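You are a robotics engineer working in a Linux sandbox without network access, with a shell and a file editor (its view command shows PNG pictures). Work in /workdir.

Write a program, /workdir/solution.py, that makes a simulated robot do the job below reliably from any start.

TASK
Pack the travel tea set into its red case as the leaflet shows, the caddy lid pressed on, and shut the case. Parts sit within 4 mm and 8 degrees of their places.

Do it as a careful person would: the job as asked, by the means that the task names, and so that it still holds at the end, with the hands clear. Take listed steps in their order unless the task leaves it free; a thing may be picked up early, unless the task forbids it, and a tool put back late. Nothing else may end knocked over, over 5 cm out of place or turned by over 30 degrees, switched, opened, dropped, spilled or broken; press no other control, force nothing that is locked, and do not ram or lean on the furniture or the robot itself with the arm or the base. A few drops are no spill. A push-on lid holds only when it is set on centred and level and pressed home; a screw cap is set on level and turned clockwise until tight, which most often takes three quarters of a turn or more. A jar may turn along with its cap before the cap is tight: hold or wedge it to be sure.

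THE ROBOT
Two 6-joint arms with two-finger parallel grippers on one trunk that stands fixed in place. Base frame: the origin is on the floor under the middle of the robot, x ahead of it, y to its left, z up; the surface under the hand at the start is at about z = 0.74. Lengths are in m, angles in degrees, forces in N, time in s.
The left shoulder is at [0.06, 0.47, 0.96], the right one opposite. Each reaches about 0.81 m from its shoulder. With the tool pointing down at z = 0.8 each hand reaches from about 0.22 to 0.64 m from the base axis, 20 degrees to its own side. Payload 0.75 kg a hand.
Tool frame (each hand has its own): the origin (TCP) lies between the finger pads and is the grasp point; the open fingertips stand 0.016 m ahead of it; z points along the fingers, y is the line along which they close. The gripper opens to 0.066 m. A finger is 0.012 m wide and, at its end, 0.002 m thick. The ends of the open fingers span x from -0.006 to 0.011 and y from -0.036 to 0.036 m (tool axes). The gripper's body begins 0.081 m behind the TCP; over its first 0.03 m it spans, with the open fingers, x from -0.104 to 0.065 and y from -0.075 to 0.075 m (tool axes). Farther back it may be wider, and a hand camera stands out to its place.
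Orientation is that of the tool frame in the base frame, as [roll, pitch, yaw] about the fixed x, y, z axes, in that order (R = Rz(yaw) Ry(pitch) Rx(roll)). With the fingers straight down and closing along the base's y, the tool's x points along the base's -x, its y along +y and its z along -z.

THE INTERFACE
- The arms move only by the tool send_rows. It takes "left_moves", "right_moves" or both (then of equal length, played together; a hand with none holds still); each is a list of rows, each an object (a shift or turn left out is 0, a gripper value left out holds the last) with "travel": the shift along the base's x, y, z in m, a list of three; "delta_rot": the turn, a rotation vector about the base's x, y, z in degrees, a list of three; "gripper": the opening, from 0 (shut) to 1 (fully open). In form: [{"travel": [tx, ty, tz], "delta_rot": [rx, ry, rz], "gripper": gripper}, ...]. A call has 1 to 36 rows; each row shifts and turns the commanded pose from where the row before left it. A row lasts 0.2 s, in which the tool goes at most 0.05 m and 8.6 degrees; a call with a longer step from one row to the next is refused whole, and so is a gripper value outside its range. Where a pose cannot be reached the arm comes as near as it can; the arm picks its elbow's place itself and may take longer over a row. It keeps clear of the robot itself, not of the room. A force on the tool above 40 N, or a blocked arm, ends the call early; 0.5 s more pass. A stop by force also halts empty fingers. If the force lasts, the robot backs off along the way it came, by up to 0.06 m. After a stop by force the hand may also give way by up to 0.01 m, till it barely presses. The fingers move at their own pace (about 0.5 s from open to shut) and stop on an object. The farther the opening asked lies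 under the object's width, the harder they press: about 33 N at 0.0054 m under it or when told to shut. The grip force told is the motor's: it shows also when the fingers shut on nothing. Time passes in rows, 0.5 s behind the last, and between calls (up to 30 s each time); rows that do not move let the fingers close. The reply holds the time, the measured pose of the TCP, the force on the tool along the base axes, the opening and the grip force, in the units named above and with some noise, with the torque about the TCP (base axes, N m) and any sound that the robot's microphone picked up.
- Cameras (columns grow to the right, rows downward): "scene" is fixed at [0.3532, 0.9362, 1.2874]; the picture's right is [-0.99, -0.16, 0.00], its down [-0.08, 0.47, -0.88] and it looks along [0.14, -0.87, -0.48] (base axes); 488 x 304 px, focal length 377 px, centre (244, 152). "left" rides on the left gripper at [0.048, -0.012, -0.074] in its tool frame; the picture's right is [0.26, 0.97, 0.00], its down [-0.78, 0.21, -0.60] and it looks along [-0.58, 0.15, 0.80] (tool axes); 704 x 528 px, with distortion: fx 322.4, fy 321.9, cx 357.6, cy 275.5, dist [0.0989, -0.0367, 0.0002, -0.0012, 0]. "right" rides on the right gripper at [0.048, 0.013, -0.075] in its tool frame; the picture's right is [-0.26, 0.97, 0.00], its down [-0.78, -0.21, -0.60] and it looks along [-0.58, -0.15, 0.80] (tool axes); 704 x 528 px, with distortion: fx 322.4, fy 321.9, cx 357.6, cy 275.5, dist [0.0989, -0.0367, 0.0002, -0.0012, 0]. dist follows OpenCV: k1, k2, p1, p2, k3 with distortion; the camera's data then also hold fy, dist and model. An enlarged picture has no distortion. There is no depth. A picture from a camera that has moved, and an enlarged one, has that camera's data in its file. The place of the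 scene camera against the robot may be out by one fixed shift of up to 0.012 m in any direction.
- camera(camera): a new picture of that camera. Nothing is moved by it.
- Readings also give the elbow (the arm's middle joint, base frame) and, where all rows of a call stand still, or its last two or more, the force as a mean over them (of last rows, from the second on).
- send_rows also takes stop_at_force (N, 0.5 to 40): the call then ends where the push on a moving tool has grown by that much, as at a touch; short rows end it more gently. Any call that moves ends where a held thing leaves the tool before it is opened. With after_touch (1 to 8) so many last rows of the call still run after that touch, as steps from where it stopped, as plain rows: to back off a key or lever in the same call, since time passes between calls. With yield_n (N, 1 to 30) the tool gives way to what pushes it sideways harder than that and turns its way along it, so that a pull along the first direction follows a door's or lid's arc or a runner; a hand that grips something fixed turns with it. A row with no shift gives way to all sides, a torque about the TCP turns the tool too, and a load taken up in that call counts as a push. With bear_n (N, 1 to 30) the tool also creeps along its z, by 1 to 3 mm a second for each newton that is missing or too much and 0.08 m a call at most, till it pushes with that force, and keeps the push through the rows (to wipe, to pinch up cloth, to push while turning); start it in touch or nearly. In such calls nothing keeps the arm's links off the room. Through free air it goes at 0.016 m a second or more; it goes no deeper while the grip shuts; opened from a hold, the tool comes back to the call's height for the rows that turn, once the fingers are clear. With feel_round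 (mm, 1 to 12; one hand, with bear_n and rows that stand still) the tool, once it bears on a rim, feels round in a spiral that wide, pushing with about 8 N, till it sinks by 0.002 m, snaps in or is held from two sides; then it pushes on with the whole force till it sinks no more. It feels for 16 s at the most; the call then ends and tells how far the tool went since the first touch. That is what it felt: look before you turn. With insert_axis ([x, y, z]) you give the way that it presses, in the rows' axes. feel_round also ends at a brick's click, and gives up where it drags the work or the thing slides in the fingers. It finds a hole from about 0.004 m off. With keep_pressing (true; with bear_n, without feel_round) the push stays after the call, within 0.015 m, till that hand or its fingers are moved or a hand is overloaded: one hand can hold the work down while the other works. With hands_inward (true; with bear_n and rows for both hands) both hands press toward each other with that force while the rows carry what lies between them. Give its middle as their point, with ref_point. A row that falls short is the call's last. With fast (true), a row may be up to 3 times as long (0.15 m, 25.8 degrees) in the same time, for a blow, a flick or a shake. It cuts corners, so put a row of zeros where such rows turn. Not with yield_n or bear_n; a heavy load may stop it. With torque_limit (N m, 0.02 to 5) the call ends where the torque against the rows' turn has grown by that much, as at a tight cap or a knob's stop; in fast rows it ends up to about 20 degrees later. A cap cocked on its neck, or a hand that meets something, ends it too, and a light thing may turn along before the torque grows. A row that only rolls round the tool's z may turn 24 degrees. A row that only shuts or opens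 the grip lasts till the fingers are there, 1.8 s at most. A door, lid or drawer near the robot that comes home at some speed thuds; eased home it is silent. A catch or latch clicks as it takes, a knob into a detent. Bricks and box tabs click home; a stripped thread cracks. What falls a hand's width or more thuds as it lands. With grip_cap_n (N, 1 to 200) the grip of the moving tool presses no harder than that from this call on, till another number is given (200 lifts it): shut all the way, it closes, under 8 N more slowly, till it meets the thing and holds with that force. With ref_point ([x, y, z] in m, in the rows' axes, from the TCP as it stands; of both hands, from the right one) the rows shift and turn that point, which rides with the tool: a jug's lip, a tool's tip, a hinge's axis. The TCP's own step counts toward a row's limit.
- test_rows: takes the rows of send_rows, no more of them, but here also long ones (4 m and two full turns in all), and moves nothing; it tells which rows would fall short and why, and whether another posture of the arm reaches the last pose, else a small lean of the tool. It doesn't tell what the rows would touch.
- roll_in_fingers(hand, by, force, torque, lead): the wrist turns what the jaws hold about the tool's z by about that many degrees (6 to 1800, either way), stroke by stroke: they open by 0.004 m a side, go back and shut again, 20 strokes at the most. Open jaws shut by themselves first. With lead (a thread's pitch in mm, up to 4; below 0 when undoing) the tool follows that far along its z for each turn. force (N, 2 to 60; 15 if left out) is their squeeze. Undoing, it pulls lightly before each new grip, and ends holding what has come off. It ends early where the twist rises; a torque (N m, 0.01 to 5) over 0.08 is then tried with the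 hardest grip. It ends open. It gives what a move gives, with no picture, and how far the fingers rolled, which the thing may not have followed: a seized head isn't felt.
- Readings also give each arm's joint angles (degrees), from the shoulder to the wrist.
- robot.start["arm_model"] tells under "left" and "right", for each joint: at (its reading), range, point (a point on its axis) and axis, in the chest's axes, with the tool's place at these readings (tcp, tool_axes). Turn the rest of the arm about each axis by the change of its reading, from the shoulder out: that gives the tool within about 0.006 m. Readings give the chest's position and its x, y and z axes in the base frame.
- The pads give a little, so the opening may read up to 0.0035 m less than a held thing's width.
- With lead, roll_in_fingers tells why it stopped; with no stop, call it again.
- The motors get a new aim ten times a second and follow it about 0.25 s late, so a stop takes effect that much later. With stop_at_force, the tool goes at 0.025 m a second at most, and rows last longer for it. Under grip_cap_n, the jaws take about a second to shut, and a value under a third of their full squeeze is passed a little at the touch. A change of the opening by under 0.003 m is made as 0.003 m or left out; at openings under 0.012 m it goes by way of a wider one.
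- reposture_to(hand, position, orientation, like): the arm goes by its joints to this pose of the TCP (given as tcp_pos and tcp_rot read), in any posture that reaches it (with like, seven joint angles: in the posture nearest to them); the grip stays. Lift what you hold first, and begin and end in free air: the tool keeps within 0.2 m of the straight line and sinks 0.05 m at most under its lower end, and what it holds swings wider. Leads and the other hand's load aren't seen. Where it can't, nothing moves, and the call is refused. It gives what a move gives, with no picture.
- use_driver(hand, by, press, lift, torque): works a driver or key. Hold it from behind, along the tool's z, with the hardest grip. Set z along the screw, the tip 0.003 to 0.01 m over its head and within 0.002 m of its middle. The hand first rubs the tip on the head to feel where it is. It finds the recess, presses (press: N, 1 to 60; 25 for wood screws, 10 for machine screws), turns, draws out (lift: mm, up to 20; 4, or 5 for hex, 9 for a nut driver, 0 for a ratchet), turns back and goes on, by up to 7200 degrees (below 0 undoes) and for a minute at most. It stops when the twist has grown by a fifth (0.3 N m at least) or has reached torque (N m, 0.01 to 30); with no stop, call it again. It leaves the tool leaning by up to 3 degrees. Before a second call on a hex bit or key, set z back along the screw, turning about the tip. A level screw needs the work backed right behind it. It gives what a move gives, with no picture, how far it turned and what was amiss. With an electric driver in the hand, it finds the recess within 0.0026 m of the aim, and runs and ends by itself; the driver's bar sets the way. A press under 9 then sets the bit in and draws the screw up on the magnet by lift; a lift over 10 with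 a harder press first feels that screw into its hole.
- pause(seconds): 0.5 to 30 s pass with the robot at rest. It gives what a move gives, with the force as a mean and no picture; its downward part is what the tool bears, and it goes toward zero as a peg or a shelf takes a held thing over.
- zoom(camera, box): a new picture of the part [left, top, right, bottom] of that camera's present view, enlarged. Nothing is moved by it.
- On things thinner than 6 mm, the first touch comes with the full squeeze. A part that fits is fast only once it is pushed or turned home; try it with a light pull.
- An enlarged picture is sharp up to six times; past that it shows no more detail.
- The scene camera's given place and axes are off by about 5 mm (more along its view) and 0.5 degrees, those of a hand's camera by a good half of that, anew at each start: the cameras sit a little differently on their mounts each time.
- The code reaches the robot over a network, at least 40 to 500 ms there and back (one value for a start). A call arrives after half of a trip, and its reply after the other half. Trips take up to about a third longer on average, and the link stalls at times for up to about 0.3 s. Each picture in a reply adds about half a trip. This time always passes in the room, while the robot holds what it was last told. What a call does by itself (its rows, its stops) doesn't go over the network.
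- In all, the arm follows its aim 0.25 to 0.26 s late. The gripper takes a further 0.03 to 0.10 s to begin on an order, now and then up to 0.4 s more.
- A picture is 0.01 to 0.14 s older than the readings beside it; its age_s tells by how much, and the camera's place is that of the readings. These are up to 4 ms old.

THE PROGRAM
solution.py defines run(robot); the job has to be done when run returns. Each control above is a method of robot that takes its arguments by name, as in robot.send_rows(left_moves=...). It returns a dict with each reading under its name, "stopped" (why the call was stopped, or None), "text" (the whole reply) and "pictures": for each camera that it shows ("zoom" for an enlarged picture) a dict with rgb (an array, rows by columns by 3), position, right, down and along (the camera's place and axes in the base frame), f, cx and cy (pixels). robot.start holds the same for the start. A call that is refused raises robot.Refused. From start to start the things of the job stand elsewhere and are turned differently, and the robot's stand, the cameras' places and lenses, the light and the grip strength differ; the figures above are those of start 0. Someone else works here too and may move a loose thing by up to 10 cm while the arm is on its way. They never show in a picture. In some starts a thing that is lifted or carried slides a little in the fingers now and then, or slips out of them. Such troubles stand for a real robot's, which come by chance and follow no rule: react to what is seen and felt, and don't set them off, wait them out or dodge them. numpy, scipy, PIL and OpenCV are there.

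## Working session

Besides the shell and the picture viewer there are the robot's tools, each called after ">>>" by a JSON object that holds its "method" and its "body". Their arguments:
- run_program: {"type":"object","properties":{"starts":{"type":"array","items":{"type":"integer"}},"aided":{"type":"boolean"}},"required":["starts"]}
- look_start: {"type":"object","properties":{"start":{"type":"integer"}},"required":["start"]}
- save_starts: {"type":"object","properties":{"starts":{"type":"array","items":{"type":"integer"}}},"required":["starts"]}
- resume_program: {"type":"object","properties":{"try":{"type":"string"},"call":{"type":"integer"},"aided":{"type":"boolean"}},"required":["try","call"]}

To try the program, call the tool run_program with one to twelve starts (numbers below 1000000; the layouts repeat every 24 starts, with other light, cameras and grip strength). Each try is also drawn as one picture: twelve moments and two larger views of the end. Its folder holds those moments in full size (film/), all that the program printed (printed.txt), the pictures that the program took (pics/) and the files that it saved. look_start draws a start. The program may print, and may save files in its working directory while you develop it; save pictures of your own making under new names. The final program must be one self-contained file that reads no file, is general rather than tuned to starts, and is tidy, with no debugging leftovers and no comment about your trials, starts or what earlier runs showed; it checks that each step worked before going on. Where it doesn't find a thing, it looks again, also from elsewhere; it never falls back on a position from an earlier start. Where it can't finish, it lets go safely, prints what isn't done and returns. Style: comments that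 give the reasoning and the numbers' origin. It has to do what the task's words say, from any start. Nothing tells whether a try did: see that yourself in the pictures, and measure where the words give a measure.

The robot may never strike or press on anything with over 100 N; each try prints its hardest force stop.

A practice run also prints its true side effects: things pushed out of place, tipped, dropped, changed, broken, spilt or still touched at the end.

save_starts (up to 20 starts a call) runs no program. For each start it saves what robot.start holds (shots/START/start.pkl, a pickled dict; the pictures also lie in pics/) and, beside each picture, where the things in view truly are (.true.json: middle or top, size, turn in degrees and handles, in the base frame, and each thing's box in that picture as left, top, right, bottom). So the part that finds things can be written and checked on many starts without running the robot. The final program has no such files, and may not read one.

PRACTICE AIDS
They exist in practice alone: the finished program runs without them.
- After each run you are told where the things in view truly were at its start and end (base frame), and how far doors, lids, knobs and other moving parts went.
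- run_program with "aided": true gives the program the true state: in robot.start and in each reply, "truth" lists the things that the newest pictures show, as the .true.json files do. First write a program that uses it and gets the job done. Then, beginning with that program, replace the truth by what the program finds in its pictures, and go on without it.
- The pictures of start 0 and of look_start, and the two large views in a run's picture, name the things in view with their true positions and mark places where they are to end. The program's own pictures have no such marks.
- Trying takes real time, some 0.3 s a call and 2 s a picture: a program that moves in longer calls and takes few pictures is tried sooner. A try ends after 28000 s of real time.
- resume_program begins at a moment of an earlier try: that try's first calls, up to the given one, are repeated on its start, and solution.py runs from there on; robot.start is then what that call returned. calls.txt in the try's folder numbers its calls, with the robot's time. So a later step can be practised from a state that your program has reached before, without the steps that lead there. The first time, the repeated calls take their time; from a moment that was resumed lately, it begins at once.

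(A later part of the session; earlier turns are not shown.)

```bash
cd /workdir && cat src/20_things.py src/30_arm.py
```

```text
# ---------------------------------------------------------------- the tea set
# All sizes were measured in enlarged pictures. The case's frame lies in the middle of the
# foam's top, x to the right as the leaflet draws it and y toward the hinge.

FOAM_TOP = TABLE + 30 * MM
FOAM_HALF = np.array([150, 105]) * MM
CASE_HALF = np.array([158, 113]) * MM
HINGE = np.array([0, 114, 2]) * MM
LID_DEPTH = 82 * MM
LID_OPEN = 102 * DEG
HANDLE = np.array([0, -253, 27]) * MM       # the middle of its bar, from the hinge, lid shut

# Round holes as x, y, radius, depth; slots as x, y, half length, half width, depth.
HOLES = {name: np.array(size) * MM for name, size in {
    'teapot': (-98, 57.7, 28.25, 15), 'jug': (-6, 57.7, 27.5, 18), 'caddy': (84, 57.7, 25.7, 20),
    'cup 1': (-108, -64.5, 24, 16), 'cup 2': (-36, -64.5, 24, 16),
    'cup 3': (36, -64.5, 24, 16), 'cup 4': (108, -64.5, 24, 16)}.items()}
SLOTS = {name: np.array(size) * MM for name, size in {
    'tongs': (-58, -4.4, 71.1, 9.05, 6), 'scoop': (90, -4.4, 43.6, 15.05, 6)}.items()}


def foam_outline():
    """The foam's edges, each run so that the bright foam lies to its right."""
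    border = rectangle((0, 0), FOAM_HALF, 0, 12 * MM, 12 * MM)
    border[:, 1] *= -1
    return np.concatenate([circle(hole[2], 0, hole[:2], count=32) for hole in HOLES.values()]
                          + [rectangle(slot[:2], slot[2:4], 0, 6 * MM, 2 * MM) for slot in SLOTS.values()]
                          + [border])


FOAM_OUTLINE = foam_outline()


def lid_pose(case, angle):
    return case @ frame(HINGE, turn('x', -angle))


def case_solids(case, angle=LID_OPEN):
    """The tray, then the hollow lid: four walls, its padded top and the handle."""
    x, y, wall, pad = CASE_HALF[0], -2 * CASE_HALF[1] - MM, 8 * MM, 58 * MM
    pieces = [((-x, y, 0), (wall - x, 0, LID_DEPTH)), ((x - wall, y, 0), (x, 0, LID_DEPTH)),
              ((-x, y, 0), (x, y + wall, LID_DEPTH)), ((-x, -wall, 0), (x, 0, LID_DEPTH)),
              ((-x, y, pad), (x, 0, LID_DEPTH)),
              (HANDLE - np.array([46, 5, 5]) * MM, HANDLE + np.array([46, 27, 5]) * MM)]
    tray = Solid.between(case, (*-CASE_HALF, TABLE - FOAM_TOP), (*CASE_HALF, HINGE[2]))
    return [tray] + [Solid.between(lid_pose(case, angle), *piece) for piece in pieces]

# Each part's hue: the logarithms of red and of blue over green, with the foam taken as white.
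HUES = {'tongs': (0.13, -0.2), 'scoop': (0.15, -0.3), 'teapot': (0.34, 0), 'basket': (-0.04, 0.16),
        'teapot lid': (0.27, 0.05), 'jug': (-0.02, 0.1), 'strainer': (0.18, -0.39), 'caddy': (-0.24, 0.02),
        'stopper': (-0.03, 0.17), 'caddy lid': (-0.19, -0.01), 'cup': (-0.23, 0.02)}

# The leaflet leans back from its frame's x axis: half its width, and its upper edge's y and z.
LEAFLET = np.array([210, 188, 263]) * MM


def leaflet_solid(pose):
    """The sheet with 1 cm to spare, and the room behind it."""
    sheet = pose @ frame((0, 0, 0), turn('x', np.arctan2(LEAFLET[2], LEAFLET[1])))
    return Solid.between(sheet, (-LEAFLET[0] - 0.01, -0.01, -0.15), (LEAFLET[0] + 0.01, norm(LEAFLET[1:]) + 0.01, 0.005))


class Part:
    """A part of the set. Its frame lies in the middle of its foot, turned like the case's once packed.

    Sizes are given in mm. shape lists stacked cylinders as (radius, top), or one bar as (half
    length, half width, top). edges lists circles as (radius, z) or (radius, z, overhang). grip
    is the fingertips' height and the width there. The part goes on the one below, or in the foam,
    with its foot at the height rise; it is then sunk into that by depth, with that much play.
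    """

    def __init__(self, name, shape, edges, grip, depth, play, below=None, rise=None, extra=()):
        self.name, self.kind, self.below = name, name.rstrip(' 1234'), below
        self.shape = np.array(shape) * MM
        self.is_bar = self.shape.shape[1] == 3
        self.height, self.radius = self.shape[-1, -1], self.shape[:, 0].max()
        self.grip_z, self.width = np.array(grip) * MM
        self.depth, self.play = depth * MM, play * MM
        self.rims = [np.array(edge) * MM for edge in edges if len(edge) == 2]
        self.outline = np.concatenate([circle(edge[0] * MM, edge[1] * MM, (0, 0), *edge[2:]) for edge in edges]
                                      + list(extra))
        self.spout = None                   # its outline, if there is one
        self.period = 0.0                   # the least turn that leaves it looking the same
        self.balance = 0.0                  # where along x its weight is centred
        self.offset = frame((0, 0, rise * MM) if below else (*{**HOLES, **SLOTS}[name][:2], -self.depth))
        self.pose = None                    # None while it isn't known
        self.packed = False

    def solids(self, pose=None):
        pose = self.pose if pose is None else pose
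        feet = np.r_[0, self.shape[:-1, -1]]
        solids = [Solid.between(pose, (-size[0], -size[-2], foot), (size[0], size[-2], size[-1]), not self.is_bar)
                  for size, foot in zip(self.shape, feet)]
        if self.spout is not None:
            solids.append(Solid.between(pose, self.spout[:, 0].min(0), self.spout[:, 0].max(0)))
        return solids

    def corners(self, pose):
        return np.concatenate([solid.corners() for solid in self.solids(pose)])

    def seat(self, case):
        """Where it belongs: on the part below as that was last seen, else as the leaflet has it."""
        if self.below is None:
            return case @ self.offset
        return (self.below.pose if self.below.packed else self.below.seat(case)) @ self.offset


def spout_outline(reach, z, slope, length, end_radius, root_radius):
    """A spout toward -y: the end face, and both sides as far as they stand out past the rim."""
    end = frame((0, -reach * MM, z * MM), turn('x', (90 - slope) * DEG))
    sides = [line(*carry(end, np.array([(side * end_radius, 0, 0), (side * root_radius, 0, -length)]) * MM), MM)
             for side in (-1, 1)]
    return np.concatenate([moved(circle(end_radius * MM, 0, count=20), end)] + sides)


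def bar_outline(half_length, half_width, open_from):
    """The edges of a 16 mm tall bar with 3 mm walls, hollow from open_from to its +x end."""
    def edge(start, end, facing=UP, step=4):
        return line(np.array(start) * MM, np.array(end) * MM, step * MM, facing)

    x, y, edges = half_length, half_width, []
    for side in (-1, 1):
        edges += [edge((-x, side * y, 16), (x, side * y, 16)),
                  edge((open_from, side * (y - 3), 16), (x, side * (y - 3), 16)),
                  edge((-x, side * y, 0), (x, side * y, 0), (0, side, -0.15))]
        edges += [edge((end, side * y, 16), (end, side * (y - 3), 16)) for end in (-x, x)]
        edges += [edge((end, side * y, 2), (end, side * y, 14), (0, side, -0.15), 2) for end in (-x, x)]
    if open_from > -x:
        edges += [edge((end, 3 - y, 16), (end, y - 3, 16), step=1) for end in (-x, open_from)]
    return edges


def tea_set():
    """The parts, in the leaflet's order."""
    tongs = Part('tongs', [(70, 8, 16)], [], (7.5, 16), 6, 1.0, extra=bar_outline(70, 8, -50))
    scoop = Part('scoop', [(42.5, 14, 16)], [], (7.5, 28), 6, 1.0, extra=bar_outline(42.5, 14, -42.5))
    teapot = Part('teapot', [(27, 16), (30, 56)], [(27.5, 56), (23.5, 56), (25, 0, 0.25)], (35, 60), 15, 3)
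    basket = Part('basket', [(22, 34), (27, 45)], [(27, 45), (20.4, 45), (27, 34, 0), (20, 0, 0.25)],
                  (37, 54), 34, 3, teapot, 22)
    pot_lid = Part('teapot lid', [(26, 10), (8.5, 23.5)], [(26, 9), (8.5, 23), (26, 7, 0)],
                   (14, 16), 7, 1.4, basket, 38)
    jug = Part('jug', [(28, 66)], [(28, 66), (25.3, 66), (28, 47, 0), (28, 40, 0), (25.5, 0, 0.1)], (50, 56), 18, 2)
    strainer = Part('strainer', [(22, 12), (29, 24)], [(29, 24), (26, 24), (29, 12, 0)], (15, 58), 12, 5, jug, 54)
    caddy = Part('caddy', [(25, 46), (22.2, 60)],
                 [(22.2, 60), (19.4, 60), (25, 46, 0), (25, 41, 0), (25, 38, 0), (25, 0, 0)], (35, 50), 20, 0.7)
    stopper = Part('stopper', [(21.6, 7), (7, 21)], [(21.6, 7), (7, 20.5), (21.6, 5, 0)], (11, 14), 5, 0.6, caddy, 55)
    caddy_lid = Part('caddy lid', [(25, 32)], [(25, 31), (16, 32), (13, 32), (25, 0, 0)], (16, 50), 14, 0.4, caddy, 46)
    cups = [Part(f'cup {k}', [(22, 14), (25, 36)], [(25, 36), (22.6, 36), (17, 0, 0.4)], (24, 48), 16, 5)
            for k in (1, 2, 3, 4)]
    teapot.spout = spout_outline(40.5, 56.5, 58, 14, 4, 5)
    jug.spout = spout_outline(34.5, 64, 50, 7, 4.5, 5.6)
    tongs.period = teapot.period = jug.period = 2 * np.pi
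    scoop.period = np.pi
    tongs.balance = -11.5 * MM
    return [tongs, scoop, teapot, basket, pot_lid, jug, strainer, caddy, stopper, caddy_lid, *cups]



# ---------------------------------------------------------------- the arms
# Link lengths follow from arm_model. The six angles here are: the waist's heading, the upper
# arm's pitch below level, the elbow's bend, the forearm's roll, the wrist's bend and its roll.

UPPER_ARM, FOREARM, WRIST_TO_TCP = 0.3058, 0.3000, 0.1997
FOOT_TO_SHOULDER = 0.127
TOOL_IN_WRIST = np.array([[0.0, 0, 1], [0, 1, 0], [-1, 0, 0]])
DOWN = np.diag([-1.0, 1, -1])
TIP = 16 * MM                               # the fingertips stand this far ahead of the TCP
FULL_OPEN = 66 * MM

# The joints' ranges in those angles, less some room for corrections. The elbow and the wrist
# also stay off straight, where a small move of the tool needs a large one of the joints.
JOINT_LOW = np.array([-150, -150, 18, -120, 16, -168]) * DEG
JOINT_HIGH = np.array([150, -9.7, 150, 120, 122, 168]) * DEG
# Friction keeps each joint this far behind its command, whichever way it last moved.
FRICTION_LAG = np.array([0.12, 0.65, 0.27, 0.06, 0, 0]) * DEG
# At rest the command leads the joints by this much to carry the arm's weight.
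SAG = np.array([0, -0.7, -0.45, 0, 0.2, 0]) * DEG

# What calibration finds for an arm, with the spread expected of it: the joints' zeros,
# the shift and tilt of the arm's foot, the shift and turn of the camera on its mount.
ERROR_SPREAD = np.r_[np.array([1.5, 0.7, 0.7, 3, 2, 3]) * DEG,
                     1.5 * MM, 1.5 * MM, 0.5 * MM, 0.4 * DEG, 0.4 * DEG, 0.01 * DEG,
                     [3.5 * MM] * 3, [0.3 * DEG] * 3]


def tool_rotation(heading, tilt=0.0, lean=0.0):
    """Fingers down, then swung toward the heading by tilt (about their closing line)."""
    return turn('z', heading) @ turn('y', -np.asarray(tilt)) @ turn('x', lean) @ DOWN


def finger_corners(opening, side, levels):
    """Corners of one finger's cross-sections, at the given distances behind its tip."""
    levels = np.asarray(levels) * MM
    steps = np.array([0, 56, 66, 74, 90]) * MM

    def taper(*values):
        return np.interp(levels, steps, values) * MM

    xs = taper(-1.2, -21.3, -24, -24, -20), taper(8.9, 27.3, 31, 28, 20)
    ys = taper(0, 3, 3, 3, 3), taper(2.5, 24, 26, 26, 26)
    return np.concatenate([np.c_[x, side * (opening / 2 + y), TIP - levels] for x in xs for y in ys])


def hand_balls(opening):
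    """The hand as balls (x, y, z, radius) in the tool's frame, measured in side views."""
    balls = []
    for side in (-1, 1):
        corners = finger_corners(opening, side, (0, 9, 19, 30, 43, 56, 70)).reshape(4, -1, 3)
        points = np.concatenate([*corners, (corners[1] + corners[3]) / 2])
        balls.append(np.c_[points, np.zeros(len(points))])
    rail = grid((-16, 12), span(63, 21), (-87,), (18,))
    housing = grid((-90, -66, -42), (-7, 7), (-118,), (22,))
    others = np.array([(55, 13, -84, 14), (55, -13, -84, 14), (36, 0, -88, 16),
                       (-6, 0, -125, 34), (0, 0, -157, 34), (0, 0, -195, 30)])
    return np.concatenate(balls + [rail * MM, housing * MM, others * MM])


class Arm:
    """One arm: its calibrated geometry, and moves that allow for the joints' friction."""

    def __init__(self, robot, side):
        self.robot, self.side = robot, side
        self.outward = 1 if side == 'left' else -1
        start = robot.start
        self.shoulder = np.add(start['arm_model'][side]['point'][1], start['chest position'])
        self.errors = np.zeros(len(ERROR_SPREAD))
        self.read(start)
        self.mount = inverse(self.tool) @ camera_pose(start['pictures'][side])
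        self.lens = Lens(start['pictures'][side])
        self.white = np.zeros(3)            # the logarithms of the foam's colour in this camera
        self.aim = self.joints + SAG        # the commanded pose, as joint angles
        self.sag = SAG                      # the command's lead as last seen in free air
        self.held = None                    # the part in the fingers ...
        self.hold = None                    # ... and its pose in the tool's frame

    # -- geometry; errors = 0 gives the poses that the robot reads and is commanded in

    def root(self, errors):
        foot = frame(self.shoulder - FOOT_TO_SHOULDER * UP)
        return foot @ small_move(errors[6:12]) @ frame(FOOT_TO_SHOULDER * UP)

    def links(self, joints, errors):
        """Poses of the forearm, at the elbow, and of the tool."""
        q = np.moveaxis(joints + errors[:6], -1, 0)
        upper = turn('z', q[0]) @ turn('y', q[1])
        forearm = self.root(errors) @ frame(UPPER_ARM * upper[..., 0], upper @ turn('y', q[2]))
        wrist = turn('x', q[3]) @ turn('y', q[4]) @ turn('x', q[5]) @ TOOL_IN_WRIST
        return forearm, forearm @ frame([FOREARM, 0, 0] + WRIST_TO_TCP * wrist[..., 2], wrist)

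    def joints_for(self, tool, errors=None):
        """Joint angles, elbow up, for tool poses. Out of reach, the elbow comes out straight."""
        errors = self.errors if errors is None else errors
        tool = inverse(self.root(errors)) @ tool
        x, y, z = np.moveaxis(tool[..., :3, 3] - WRIST_TO_TCP * tool[..., :3, 2], -1, 0)
        far = np.clip(np.sqrt(x * x + y * y + z * z), 0.05, UPPER_ARM + FOREARM - 1e-6)
        waist = np.arctan2(y, x)
        pitch = -np.arctan2(z, np.hypot(x, y)) - np.arccos(
            (UPPER_ARM ** 2 + far ** 2 - FOREARM ** 2) / (2 * UPPER_ARM * far))
        elbow = np.arccos((far ** 2 - UPPER_ARM ** 2 - FOREARM ** 2) / (2 * UPPER_ARM * FOREARM))
        w = turn('y', -pitch - elbow) @ turn('z', -waist) @ tool[..., :3, :3] @ TOOL_IN_WRIST.T
        return np.stack([waist, pitch, elbow, np.arctan2(w[..., 1, 0], -w[..., 2, 0]),
                         np.arccos(np.clip(w[..., 0, 0], -1, 1)),
                         np.arctan2(w[..., 0, 1], w[..., 0, 2])], -1) - errors[:6]

    def leeway(self, tools):
        """How far the tightest joint stays from its limit; below zero a pose is out of reach."""
        joints = self.joints_for(tools)
        return np.minimum(joints - JOINT_LOW, JOINT_HIGH - joints).min(-1)

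    def eye_at(self, joints, errors):
        """The camera's pose: x to the picture's right, y down, z along the view."""
        mount = frame(errors[12:15]) @ self.mount @ small_move(np.r_[0, 0, 0, errors[15:18]])
        return self.links(joints, errors)[1] @ mount

    @property
    def tool(self):
        return self.links(self.joints, self.errors)[1]

    @property
    def eye(self):
        return self.eye_at(self.joints, self.errors)

    def clearance(self, tools, solids, opening, load=None):
        """For each tool pose, the least gap from hand, forearm and load (points) to the solids."""
        balls = hand_balls(opening)
        if load is not None:
            balls = np.r_[balls, np.c_[load, np.zeros(len(load))]]
        along = grid(np.linspace(0, FOREARM, 11), (0,), (0,))
        forearm = self.links(self.joints_for(tools), self.errors)[0]
        points = np.concatenate([carry(tools, balls[:, :3]), carry(forearm, along)], 1)
        radii = np.r_[balls[:, 3], np.full(len(along), 28 * MM)]
        gaps = np.full(points.shape[:2], 0.05)      # more room than this is of no interest
        sizes = np.broadcast_to(radii, gaps.shape)
        for solid in solids:
            corners = solid.corners()
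            near = points[..., 2] - radii < corners[:, 2].max() + 0.05
            near &= (norm(tools[:, :2, 3] - solid.pose[:2, 3]) < norm(solid.half) + 0.22)[:, None] | (
                corners[:, 2].max() > TABLE + 0.1)
            gaps[near] = np.minimum(gaps[near], solid.distance(points[near]) - sizes[near])
        # Only fingers and load may come down to the table.
        body = radii > 0
        return np.minimum(gaps.min(1), (points[:, body, 2] - radii[body]).min(1) - TABLE)

    # -- motion

    def read(self, reply):
        rotation = Rotation.from_euler('xyz', reply[self.side + '_tcp_rot'], degrees=True).as_matrix()
        self.joints = self.joints_for(frame(reply[self.side + '_tcp_pos'], rotation), 0 * self.errors)
        self.opening = reply[self.side + '_opening']
        self.force = np.array(reply[self.side + '_force'])

    def send(self, aims, opening=None, pace=1.0, **options):
        """Commands the joint angles in turn. Returns why the robot stopped early, or None."""
        poses = self.links(np.array([self.aim, *aims]), 0 * self.errors)[1]
        rows = []
        for before, after in zip(poses, poses[1:]):
            travel = after[:3, 3] - before[:3, 3]
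            swing = Rotation.from_matrix(after[:3, :3] @ before[:3, :3].T).as_rotvec(degrees=True)
            count = int(max(norm(travel) / 0.049, norm(swing) / 8.5) / pace) + 1   # a row's limits
            rows += [{'travel': (travel / count).tolist(), 'delta_rot': (swing / count).tolist()}
                     for _ in range(count)]
        if opening is not None:
            rows[0]['gripper'] = float(np.clip(opening / FULL_OPEN, 0, 1))
        for first in range(0, len(rows), 36):
            reply = self.robot.send_rows(**{self.side + '_moves': rows[first:first + 36]}, **options)
            self.read(reply)
            if reply['stopped']:            # the robot then takes the measured pose as its command
                self.aim = self.joints
                return reply['stopped']
        self.aim = np.array(aims[-1])
        return None

    def drive(self, path, opening=None, pace=1.0, free=True, **options):
        """Takes the joints through a list of angles; free says that the move ends out of touch.

        Each joint is commanded ahead by its friction's lag. That lead is taken back at the end,
        or the joint would creep on for seconds.
        """
        last, lead, aims = self.joints, np.zeros(6), []
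        for joints in path:
            moves = np.abs(joints - last) > 0.02 * DEG
            lead = np.where(moves, np.sign(joints - last) * FRICTION_LAG, lead)
            last = np.where(moves, joints, last)
            aims.append(joints + self.sag + lead)
        stopped = self.send(aims + [aims[-1], aims[-1], aims[-1] - lead], opening, pace, **options)
        if stopped:
            raise Trouble(f'the {self.side} arm {stopped}')
        if free:
            self.sag = self.aim - self.joints

    def follow(self, tools, opening=None, pace=1.0, free=True, **options):
        self.drive(self.joints_for(np.reshape(tools, (-1, 4, 4))), opening, pace, free, **options)

    def centre(self, point, goal, tolerance=0.3 * MM):
        """Brings a point of the tool's frame over the goal by the wrist alone, which sticks the least."""
        nudges = 1e-3 * np.eye(6)[3:5]
        for _ in range(14):
            tools = self.links(self.joints + np.r_[np.zeros((1, 6)), nudges], self.errors)[1]
            places = carry(tools, np.array([point]))[:, 0, :2]
            KEEP.setdefault('centre', []).append((_, goal[:2] - places[0]))  #DEV
            if norm(goal[:2] - places[0]) < tolerance:
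                return
            # The joints go in jerks of about 0.2 degrees, so a full correction tends to overshoot.
            self.send([self.aim + 0.7 * np.linalg.solve((places[1:] - places[0]).T, goal[:2] - places[0]) @ nudges])
```

```bash
cd /workdir && cat src/40_vision.py src/50_finding.py
```

```text
# ---------------------------------------------------------------- pictures

class Lens:
    def __init__(self, picture):
        self.focal = np.array([picture['f'], picture.get('fy', picture['f'])])
        self.centre = np.array([picture['cx'], picture['cy']]) - 0.5     # from pixel edges to indices
        self.distortion = np.array(picture.get('dist', np.zeros(5)), float)
        self.shape = picture['rgb'].shape[:2]

    def pixels(self, points):
        """Where points in the camera's frame appear."""
        depth = np.maximum(points[..., 2], 2 * MM)
        x, y = points[..., 0] / depth, points[..., 1] / depth
        k1, k2, p1, p2, k3 = self.distortion
        r2 = np.minimum(x * x + y * y, 2.2)     # the formula only holds up to the picture's corners
        gain = 1 + r2 * (k1 + r2 * (k2 + r2 * k3))
        near_x, near_y = np.clip(x, -1.5, 1.5), np.clip(y, -1.5, 1.5)
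        return np.stack([x * gain + 2 * p1 * near_x * near_y + p2 * (r2 + 2 * near_x ** 2),
                         y * gain + 2 * p2 * near_x * near_y + p1 * (r2 + 2 * near_y ** 2)],
                        -1) * self.focal + self.centre

    def free_of(self, bodies):
        """A mask of the pixels that none of these convex bodies (their corners) covers."""
        mask = np.ones(self.shape, np.uint8)
        for corners in bodies:
            ahead, behind = corners[corners[:, 2] >= 5 * MM], corners[corners[:, 2] < 5 * MM]
            if len(ahead) == 0:
                continue
            # What lies behind the camera is cut off.
            share = (ahead[:, None, 2:] - 5 * MM) / (ahead[:, None, 2:] - behind[:, 2:])
            cuts = (ahead[:, None] + share * (behind - ahead[:, None])).reshape(-1, 3)
            hull = cv2.convexHull(np.round(self.pixels(np.r_[ahead, cuts])).astype(np.int32))
            cv2.fillConvexPoly(mask, hull, 0)
        return cv2.erode(mask, np.ones((7, 7), np.uint8), borderValue=0)


def camera_pose(picture):
    axes = np.c_[picture['right'], picture['down'], picture['along']]
    return frame(picture['position'], Rotation.from_matrix(axes).as_matrix())


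def sample(image, pixels):
    """The image's values at the pixels; zero outside it."""
    flat = pixels.reshape(-1, 2).astype(np.float32)
    padded = np.resize(flat, (-(-len(flat) // 1000), 1000, 2))      # remap takes a map of limited sides
    values = cv2.remap(image, padded, None, cv2.INTER_LINEAR)
    return values.reshape(-1, *image.shape[2:])[:len(flat)].reshape(pixels.shape[:-1] + image.shape[2:])


def finger_bodies(arm):
    """The two fingers' corners in the frame of the hand's camera."""
    to_eye = inverse(arm.eye) @ arm.tool
    return [carry(to_eye, finger_corners(arm.opening, side, levels))
            for side in (-1, 1) for levels in ((-0.5, 56), (56, 66, 74))]


class View:
    """A new picture from a hand's camera, with the calibrated pose that it was taken from."""

    def __init__(self, arm):
        picture = arm.robot.camera(camera=arm.side)['pictures'][arm.side]
        # The arm creeps on after a move, so its pose is taken from the picture's own data.
        arm.joints = arm.joints_for(camera_pose(picture) @ inverse(arm.mount), 0 * arm.errors)
        self.arm, self.lens, self.joints = arm, arm.lens, arm.joints
        self.eye, self.tool = arm.eye, arm.tool
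        self.fingers = finger_bodies(arm)
        self.free = self.lens.free_of(self.fingers)
        # Edges are judged by ratios, which are the same in light and in shade. The 12 grey
        # levels keep the grain of dark places down.
        self.image = cv2.GaussianBlur(np.asarray(picture['rgb'], np.float32), (0, 0), 0.9) + 12

    def pixels(self, points):
        return self.lens.pixels((points - self.eye[:3, 3]) @ self.eye[:3, :3])

    def mask(self, solids):
        """From now on, leaves out what these solids and the fingers cover."""
        to_eye = inverse(self.eye)
        self.free = self.lens.free_of(self.fingers + [carry(to_eye, solid.corners()) for solid in solids])
        return self

    def colours(self, points):
        """The logarithms of the colours at those of the points that can be seen."""
        pixels = self.pixels(points)
        return np.log(sample(self.image, pixels)[sample(self.free, pixels) > 0])

    def trace(self, outline, pose):
        """An outline's pixels, the unit normals there, and which of its samples can be seen."""
        back = np.swapaxes(pose[..., :3, :3], -1, -2)
        points = carry(pose, outline[:, 0])
        pixels = self.pixels(points)
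        along = self.pixels(points + 1e-4 * outline[:, 1] @ back) - pixels
        normals = along[..., ::-1] * [-1, 1] / (norm(along)[..., None] + 1e-12)
        faces = np.sum((self.eye[:3, 3] - points) * (outline[:, 2] @ back), -1) > 0
        return pixels, normals, faces & (sample(self.free, pixels) > 0)

    def step(self, pixels, normals, width, signed):
        """By what share the picture changes across each pixel; signed: how much brighter it gets.

        The pixels come in rows, each of which is held against its mean brightness.
        """
        after, before = (sample(self.image, pixels + side * width * normals) for side in (1, -1))
        change = 2 * (after - before) / (np.mean(after + before, -2, keepdims=True) + 1)
        return change[..., 1] if signed else norm(change) / np.sqrt(3)

    def edges_near(self, outline, pose, reach, signed):
        """Looks across the outline, up to reach pixels, for the strongest edge at each sample."""
        pixels, normals, seen = self.trace(outline, pose)
        offsets = span(reach + 0.5, 0.5)
        probes = pixels[:, None] + offsets[:, None] * normals[:, None]
        steps = self.step(probes, normals[:, None], 1.0, signed) * sample(self.free, probes)
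        best = np.argmax(steps * (1 - 0.4 * (offsets / offsets[-1]) ** 2), 1)
        inner = np.clip(best, 1, len(offsets) - 2)
        before, peak, after = (steps[np.arange(len(best)), inner + k] for k in (-1, 0, 1))
        offset = offsets[inner] + 0.25 * np.clip((before - after) / (before - 2 * peak + after - 1e-9), -2, 2)
        found = seen & (best == inner) & (peak > 0.035)     # above the grain
        return pixels + offset[:, None] * normals, normals, found, seen


class Fit:
    """An outline laid on the edges in some views: its pose, and how many samples bear it out.

    spread tells how far the pose may be from the guess, along and about the guess's own axes.
    """

    def __init__(self, views, outline, guess, spread, reaches=(4, 3, 2), signed=False):
        six, spread = np.zeros(6), np.array(spread, float)
        for reach in reaches:
            edges = [view.edges_near(outline, guess @ small_move(six), reach, signed) for view in views]
            for _ in range(3):              # Gauss-Newton steps in which stray edges count for little
                poses = guess @ small_move(six + np.r_[np.zeros((1, 6)), 1e-5 * np.eye(6)])
                gaps = np.concatenate([
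                    np.sum((view.pixels(carry(poses, outline[found, 0])) - at[found]) * normals[found], -1)
                    for view, (at, normals, found, _) in zip(views, edges)], 1)
                slopes = (gaps[1:] - gaps[0]) / 1e-5
                weighted = slopes / (1 + (gaps[0] / (0.25 * reach)) ** 2)
                # Doubt is the pose's covariance if each sample were a pixel off.
                self.doubt = np.linalg.inv(weighted @ slopes.T + np.diag(spread ** -2))
                six -= self.doubt @ (weighted @ gaps[0] + six / spread ** 2)
        self.pose = guess @ small_move(six)
        self.seen = sum(int(edge[3].sum()) for edge in edges)
        self.hits = int(np.sum(np.abs(gaps[0]) < 0.9))
        self.share = self.hits / max(self.seen, 1)


def best_match(views, outline, poses, width, signed=False):
    """Of many poses, the one in which the outline lies on the most edges, give or take width pixels."""
    total, count = np.zeros(len(poses)), np.zeros(len(poses))
    for view in views:
        for first in range(0, len(poses), 1500):
            some = slice(first, first + 1500)
            pixels, normals, seen = view.trace(outline, poses[some])
            steps = view.step(pixels[..., None, :], normals[..., None, :], width, signed)[..., 0]
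            total[some] += np.sum(seen * steps / (np.abs(steps) + 0.15), 1)
            count[some] += seen.sum(1)
    return poses[np.argmax(total / (count + 0.3 * len(outline)))]


class Chart:
    """A level patch of the room, onto which pictures are drawn as seen from straight above."""

    def __init__(self, low, high, cell):
        self.cell = cell
        xs, ys = (np.arange(low[k], high[k], cell) for k in (0, 1))
        self.places = grid(xs, ys).reshape(len(xs), len(ys), 2)

    def draw(self, view, z):
        """The logarithms of the view's colours at height z, and where they could be seen."""
        pixels = view.pixels(np.dstack([self.places, np.full(self.places.shape[:2], z)])).astype(np.float32)
        return (np.log(cv2.remap(view.image, pixels, None, cv2.INTER_LINEAR, borderMode=cv2.BORDER_REPLICATE)),
                cv2.remap(view.free, pixels, None, cv2.INTER_NEAREST).astype(np.float32))

    def edges(self, views, z):
        """The views' edges at height z, added up: cosine and sine of twice their bearing, and the weight.

        Only edges that truly lie at that height fall on the same cells in all views.
        """
        total = np.zeros((3, *self.places.shape[:2]), np.float32)
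        for view in views:
            colours, seen = self.draw(view, z)
            dy, dx = (cv2.Sobel(colours, -1, *order, scale=1 / 8) for order in ((1, 0), (0, 1)))
            xx, yy, xy = (cv2.transform(product, np.ones((1, 3)) / 3) for product in (dx * dx, dy * dy, dx * dy))
            height = view.eye[2, 3] - z
            far = np.hypot(norm(self.places - view.eye[:2, 3]), height)
            weight = seen * np.minimum(1, 0.25 * height / far ** 2) ** 2    # less where pixels are coarse
            total += weight * np.array([xx - yy, 2 * xy, xx + yy + 0.002]) / (xx + yy + 0.002)
        return total

    def match(self, edges, outline):
        """For a level outline laid on each cell: how well the edges follow it, from -1 to 1."""
        half = int(np.abs(outline[:, 0, :2]).max() / self.cell) + 2
        cells = tuple((np.round(outline[:, 0, :2] / self.cell).astype(int) + half).T)
        bearing = 2 * np.arctan2(outline[:, 1, 0], -outline[:, 1, 1])
        sums = []
        for layer, values in zip(edges, (np.cos(bearing), np.sin(bearing), 1)):
            kernel = np.zeros((2 * half + 1, 2 * half + 1))
            np.add.at(kernel, cells, values)
            sums.append(correlate(layer, kernel / len(outline)))
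        return (sums[0] + sums[1]) / (sums[2] + 0.25)

    def peaks(self, score, count):
        """The cells of the highest peaks."""
        tops = np.where(score == cv2.dilate(score, np.ones((15, 15))), score, -1)
        return list(zip(*np.unravel_index(np.argsort(-tops, None)[:count], score.shape)))


def correlate(layer, kernel):
    return cv2.filter2D(layer.astype(np.float32), -1, kernel.astype(np.float32), borderType=cv2.BORDER_CONSTANT)


# ---------------------------------------------------------------- finding the case

ANY_POSE = [0.03] * 3 + [8 * DEG] * 3       # a spread that covers an uncalibrated camera


def foam_pattern(places):
    """1 on the bright foam, -1 in its cut-outs and on the red rim, 0 beyond the case."""
    foam = np.all(np.abs(places) < FOAM_HALF, -1)
    for hole in HOLES.values():
        foam &= norm(places - hole[:2]) > hole[2]
    for slot in SLOTS.values():
        foam &= np.any(np.abs(places - slot[:2]) > slot[2:4], -1)
    return (2.0 * foam - 1) * np.all(np.abs(places) < CASE_HALF, -1)


def search_case(view):
    """Looks for the foam all over a view. Returns its fit, or None."""
    chart = Chart((0.1, -0.6), (1.0, 0.6), 4 * MM)
    colours, seen = chart.draw(view, FOAM_TOP)
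    around = cv2.GaussianBlur(colours[..., 1] * seen, (0, 0), 7) / (cv2.GaussianBlur(seen, (0, 0), 7) + 1e-3)
    contrast = np.tanh((colours[..., 1] - around) / 0.15) * seen
    side = span(0.196, chart.cell)
    offsets = grid(side, side).reshape(len(side), len(side), 2)
    guesses = []
    for yaw in np.arange(0, 360, 5) * DEG:
        score = correlate(contrast, foam_pattern(offsets @ turn('z', yaw)[:2, :2]))
        guesses.append((score.max(), yaw, *chart.places.reshape(-1, 2)[score.argmax()]))
    fits = [Fit([view], FOAM_OUTLINE, upright((x, y, FOAM_TOP), yaw), ANY_POSE,
                (widest, widest, 10, 8, 5, 3, 3), signed=True)
            for _, yaw, x, y in sorted(guesses, reverse=True)[:5] for widest in (10, 20)]
    best = max(fits, key=lambda fit: fit.hits)
    # Turned end for end, the outline still finds the border, but no more than a third of its edges.
    return best if best.hits > 170 and best.share > 0.5 else None



def foam_colour(view, case):
    places = grid(span(FOAM_HALF[0], 0.01), span(FOAM_HALF[1], 0.01), (0,))
    return np.median(view.colours(carry(case, places[foam_pattern(places[:, :2]) > 0])), 0)


# ---------------------------------------------------------------- finding the leaflet and the parts

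STANDING = [0.01, 0.01, 1 * MM, 0.1 * DEG, 0.1 * DEG, 5 * DEG]     # the spread of a thing on a known level


def search_leaflet(views):
    """The leaflet's pose, by its lower and upper edge, or None. It faces the robot, more or less."""
    corners = np.array([(-1, 0, 0), (1, 0, 0), (1, 1, 1), (-1, 1, 1)]) * LEAFLET
    sides = [line(corners[k - 1], corners[k]) for k in range(4)]
    chart = Chart((0.4, -1.0), (1.25, 1.0), 4 * MM)
    levels = [(chart.edges(views, TABLE + side[0, 0, 2]), side) for side in sides[1::2]]
    guesses = []
    for yaw in span(45, 1.5) * DEG - np.pi / 2:
        score = np.minimum(*(chart.match(edges, moved(side, upright((0, 0, 0), yaw))) for edges, side in levels))
        guesses.append((score.max(), yaw, *chart.places.reshape(-1, 2)[score.argmax()]))
    score, yaw, x, y = max(guesses)
    outline = np.concatenate(sides)[::2]
    slid = upright((x, y, TABLE), yaw) @ frame(grid(span(0.15, 2 * MM), (0,), (0,)))
    fit = Fit(views, outline, best_match(views, outline, slid, 2), STANDING, (6, 4, 3))
    note('leaflet', score, fit.share, fit.pose[:3, 3] / MM, yaw_of(fit.pose) / DEG)  #DEV
    return fit.pose if score > 0.12 else None


def off_colour(views, part, pose):
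    """How far the hue seen at that pose is from the part's."""
    widest = part.shape[part.shape[:, 0].argmax()]
    points = carry(pose, grid(span(0.7, 0.14), span(0.7, 0.14), (0.5, 0.7, 0.9)) * widest[[0, -2, -1]])
    colours = np.concatenate([view.colours(points) - view.arm.white for view in views])
    if len(colours) == 0:
        return 1.0
    return norm(np.median(colours[:, ::2] - colours[:, 1:2], 0) - HUES[part.kind])


def search_parts(views, parts, chart, floor=TABLE):
    """Poses in which such parts may stand on that floor, as (score, kind, pose), the likeliest first."""
    edges_at = functools.cache(lambda z: chart.edges(views, floor + z))
    finds = []
    for part in {part.kind: part for part in parts}.values():
        if part.is_bar:
            top, yaws = part.outline[part.outline[:, 0, 2] >= part.height], np.arange(0, 180, 3) * DEG
            scores = np.array([chart.match(edges_at(part.height), moved(top, upright((0, 0, 0), yaw))) for yaw in yaws])
        else:
            yaws = [0.0]
            scores = np.average([[chart.match(edges_at(z), circle(radius, 0, count=128))] for radius, z in part.rims],
                                0, [radius for radius, _ in part.rims])
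        for i, j in chart.peaks(scores.max(0), 14):
            pose = upright((*chart.places[i, j], floor), yaws[scores[:, i, j].argmax()])
            # Gloss shifts a hue by up to 0.1; those of different stuffs lie 0.2 or more apart.
            finds.append((scores[:, i, j].max() - 2 * max(off_colour(views, part, pose) - 0.08, 0), part.kind, pose))
    return sorted((find for find in finds if find[0] > 0.2), key=lambda find: -find[0])


def fit_standing(views, part, guess, reach=6 * MM, sunk=0.0):
    """Fits a part that stands upright within reach of the guess, turned any way. Its foot may be sunk."""
    outline = part.outline[part.outline[:, 0, 2] >= sunk]
    width = np.clip(1.5 * MM * views[0].lens.focal[0] / min(norm(view.eye[:3, 3] - guess[:3, 3]) for view in views), 1, 4)
    shifts = span(reach, 1.5 * MM)
    if part.is_bar:
        across = small_move(grid((0,), shifts, (0,), (0,), (0,), span(6, 1.5) * DEG))
        guess = Fit(views, outline, best_match(views, outline, guess @ across, width), STANDING).pose
        # Only the ends tell how far along the bar lies, and which way round.
        along = small_move(grid(span(4 * reach, MM), (0,), (0,), (0,), (0,), (0, np.pi)))
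        guess = best_match(views, outline[np.abs(outline[:, 1, 0]) < 0.5], guess @ along, 1.5)
    else:
        guess = best_match(views, outline[::2], guess @ frame(grid(shifts, shifts, (0,))), width)
    if part.spout is not None:
        guess = Fit(views, outline, guess, STANDING, (width + 1, 2)).pose
        guess = best_match(views, part.spout, guess @ upright((0, 0, 0), np.arange(0, 360, 2) * DEG), 1.5)
        outline = np.r_[outline, part.spout]
    return Fit(views, outline, guess, STANDING, (width + 1, 2, 2))
```

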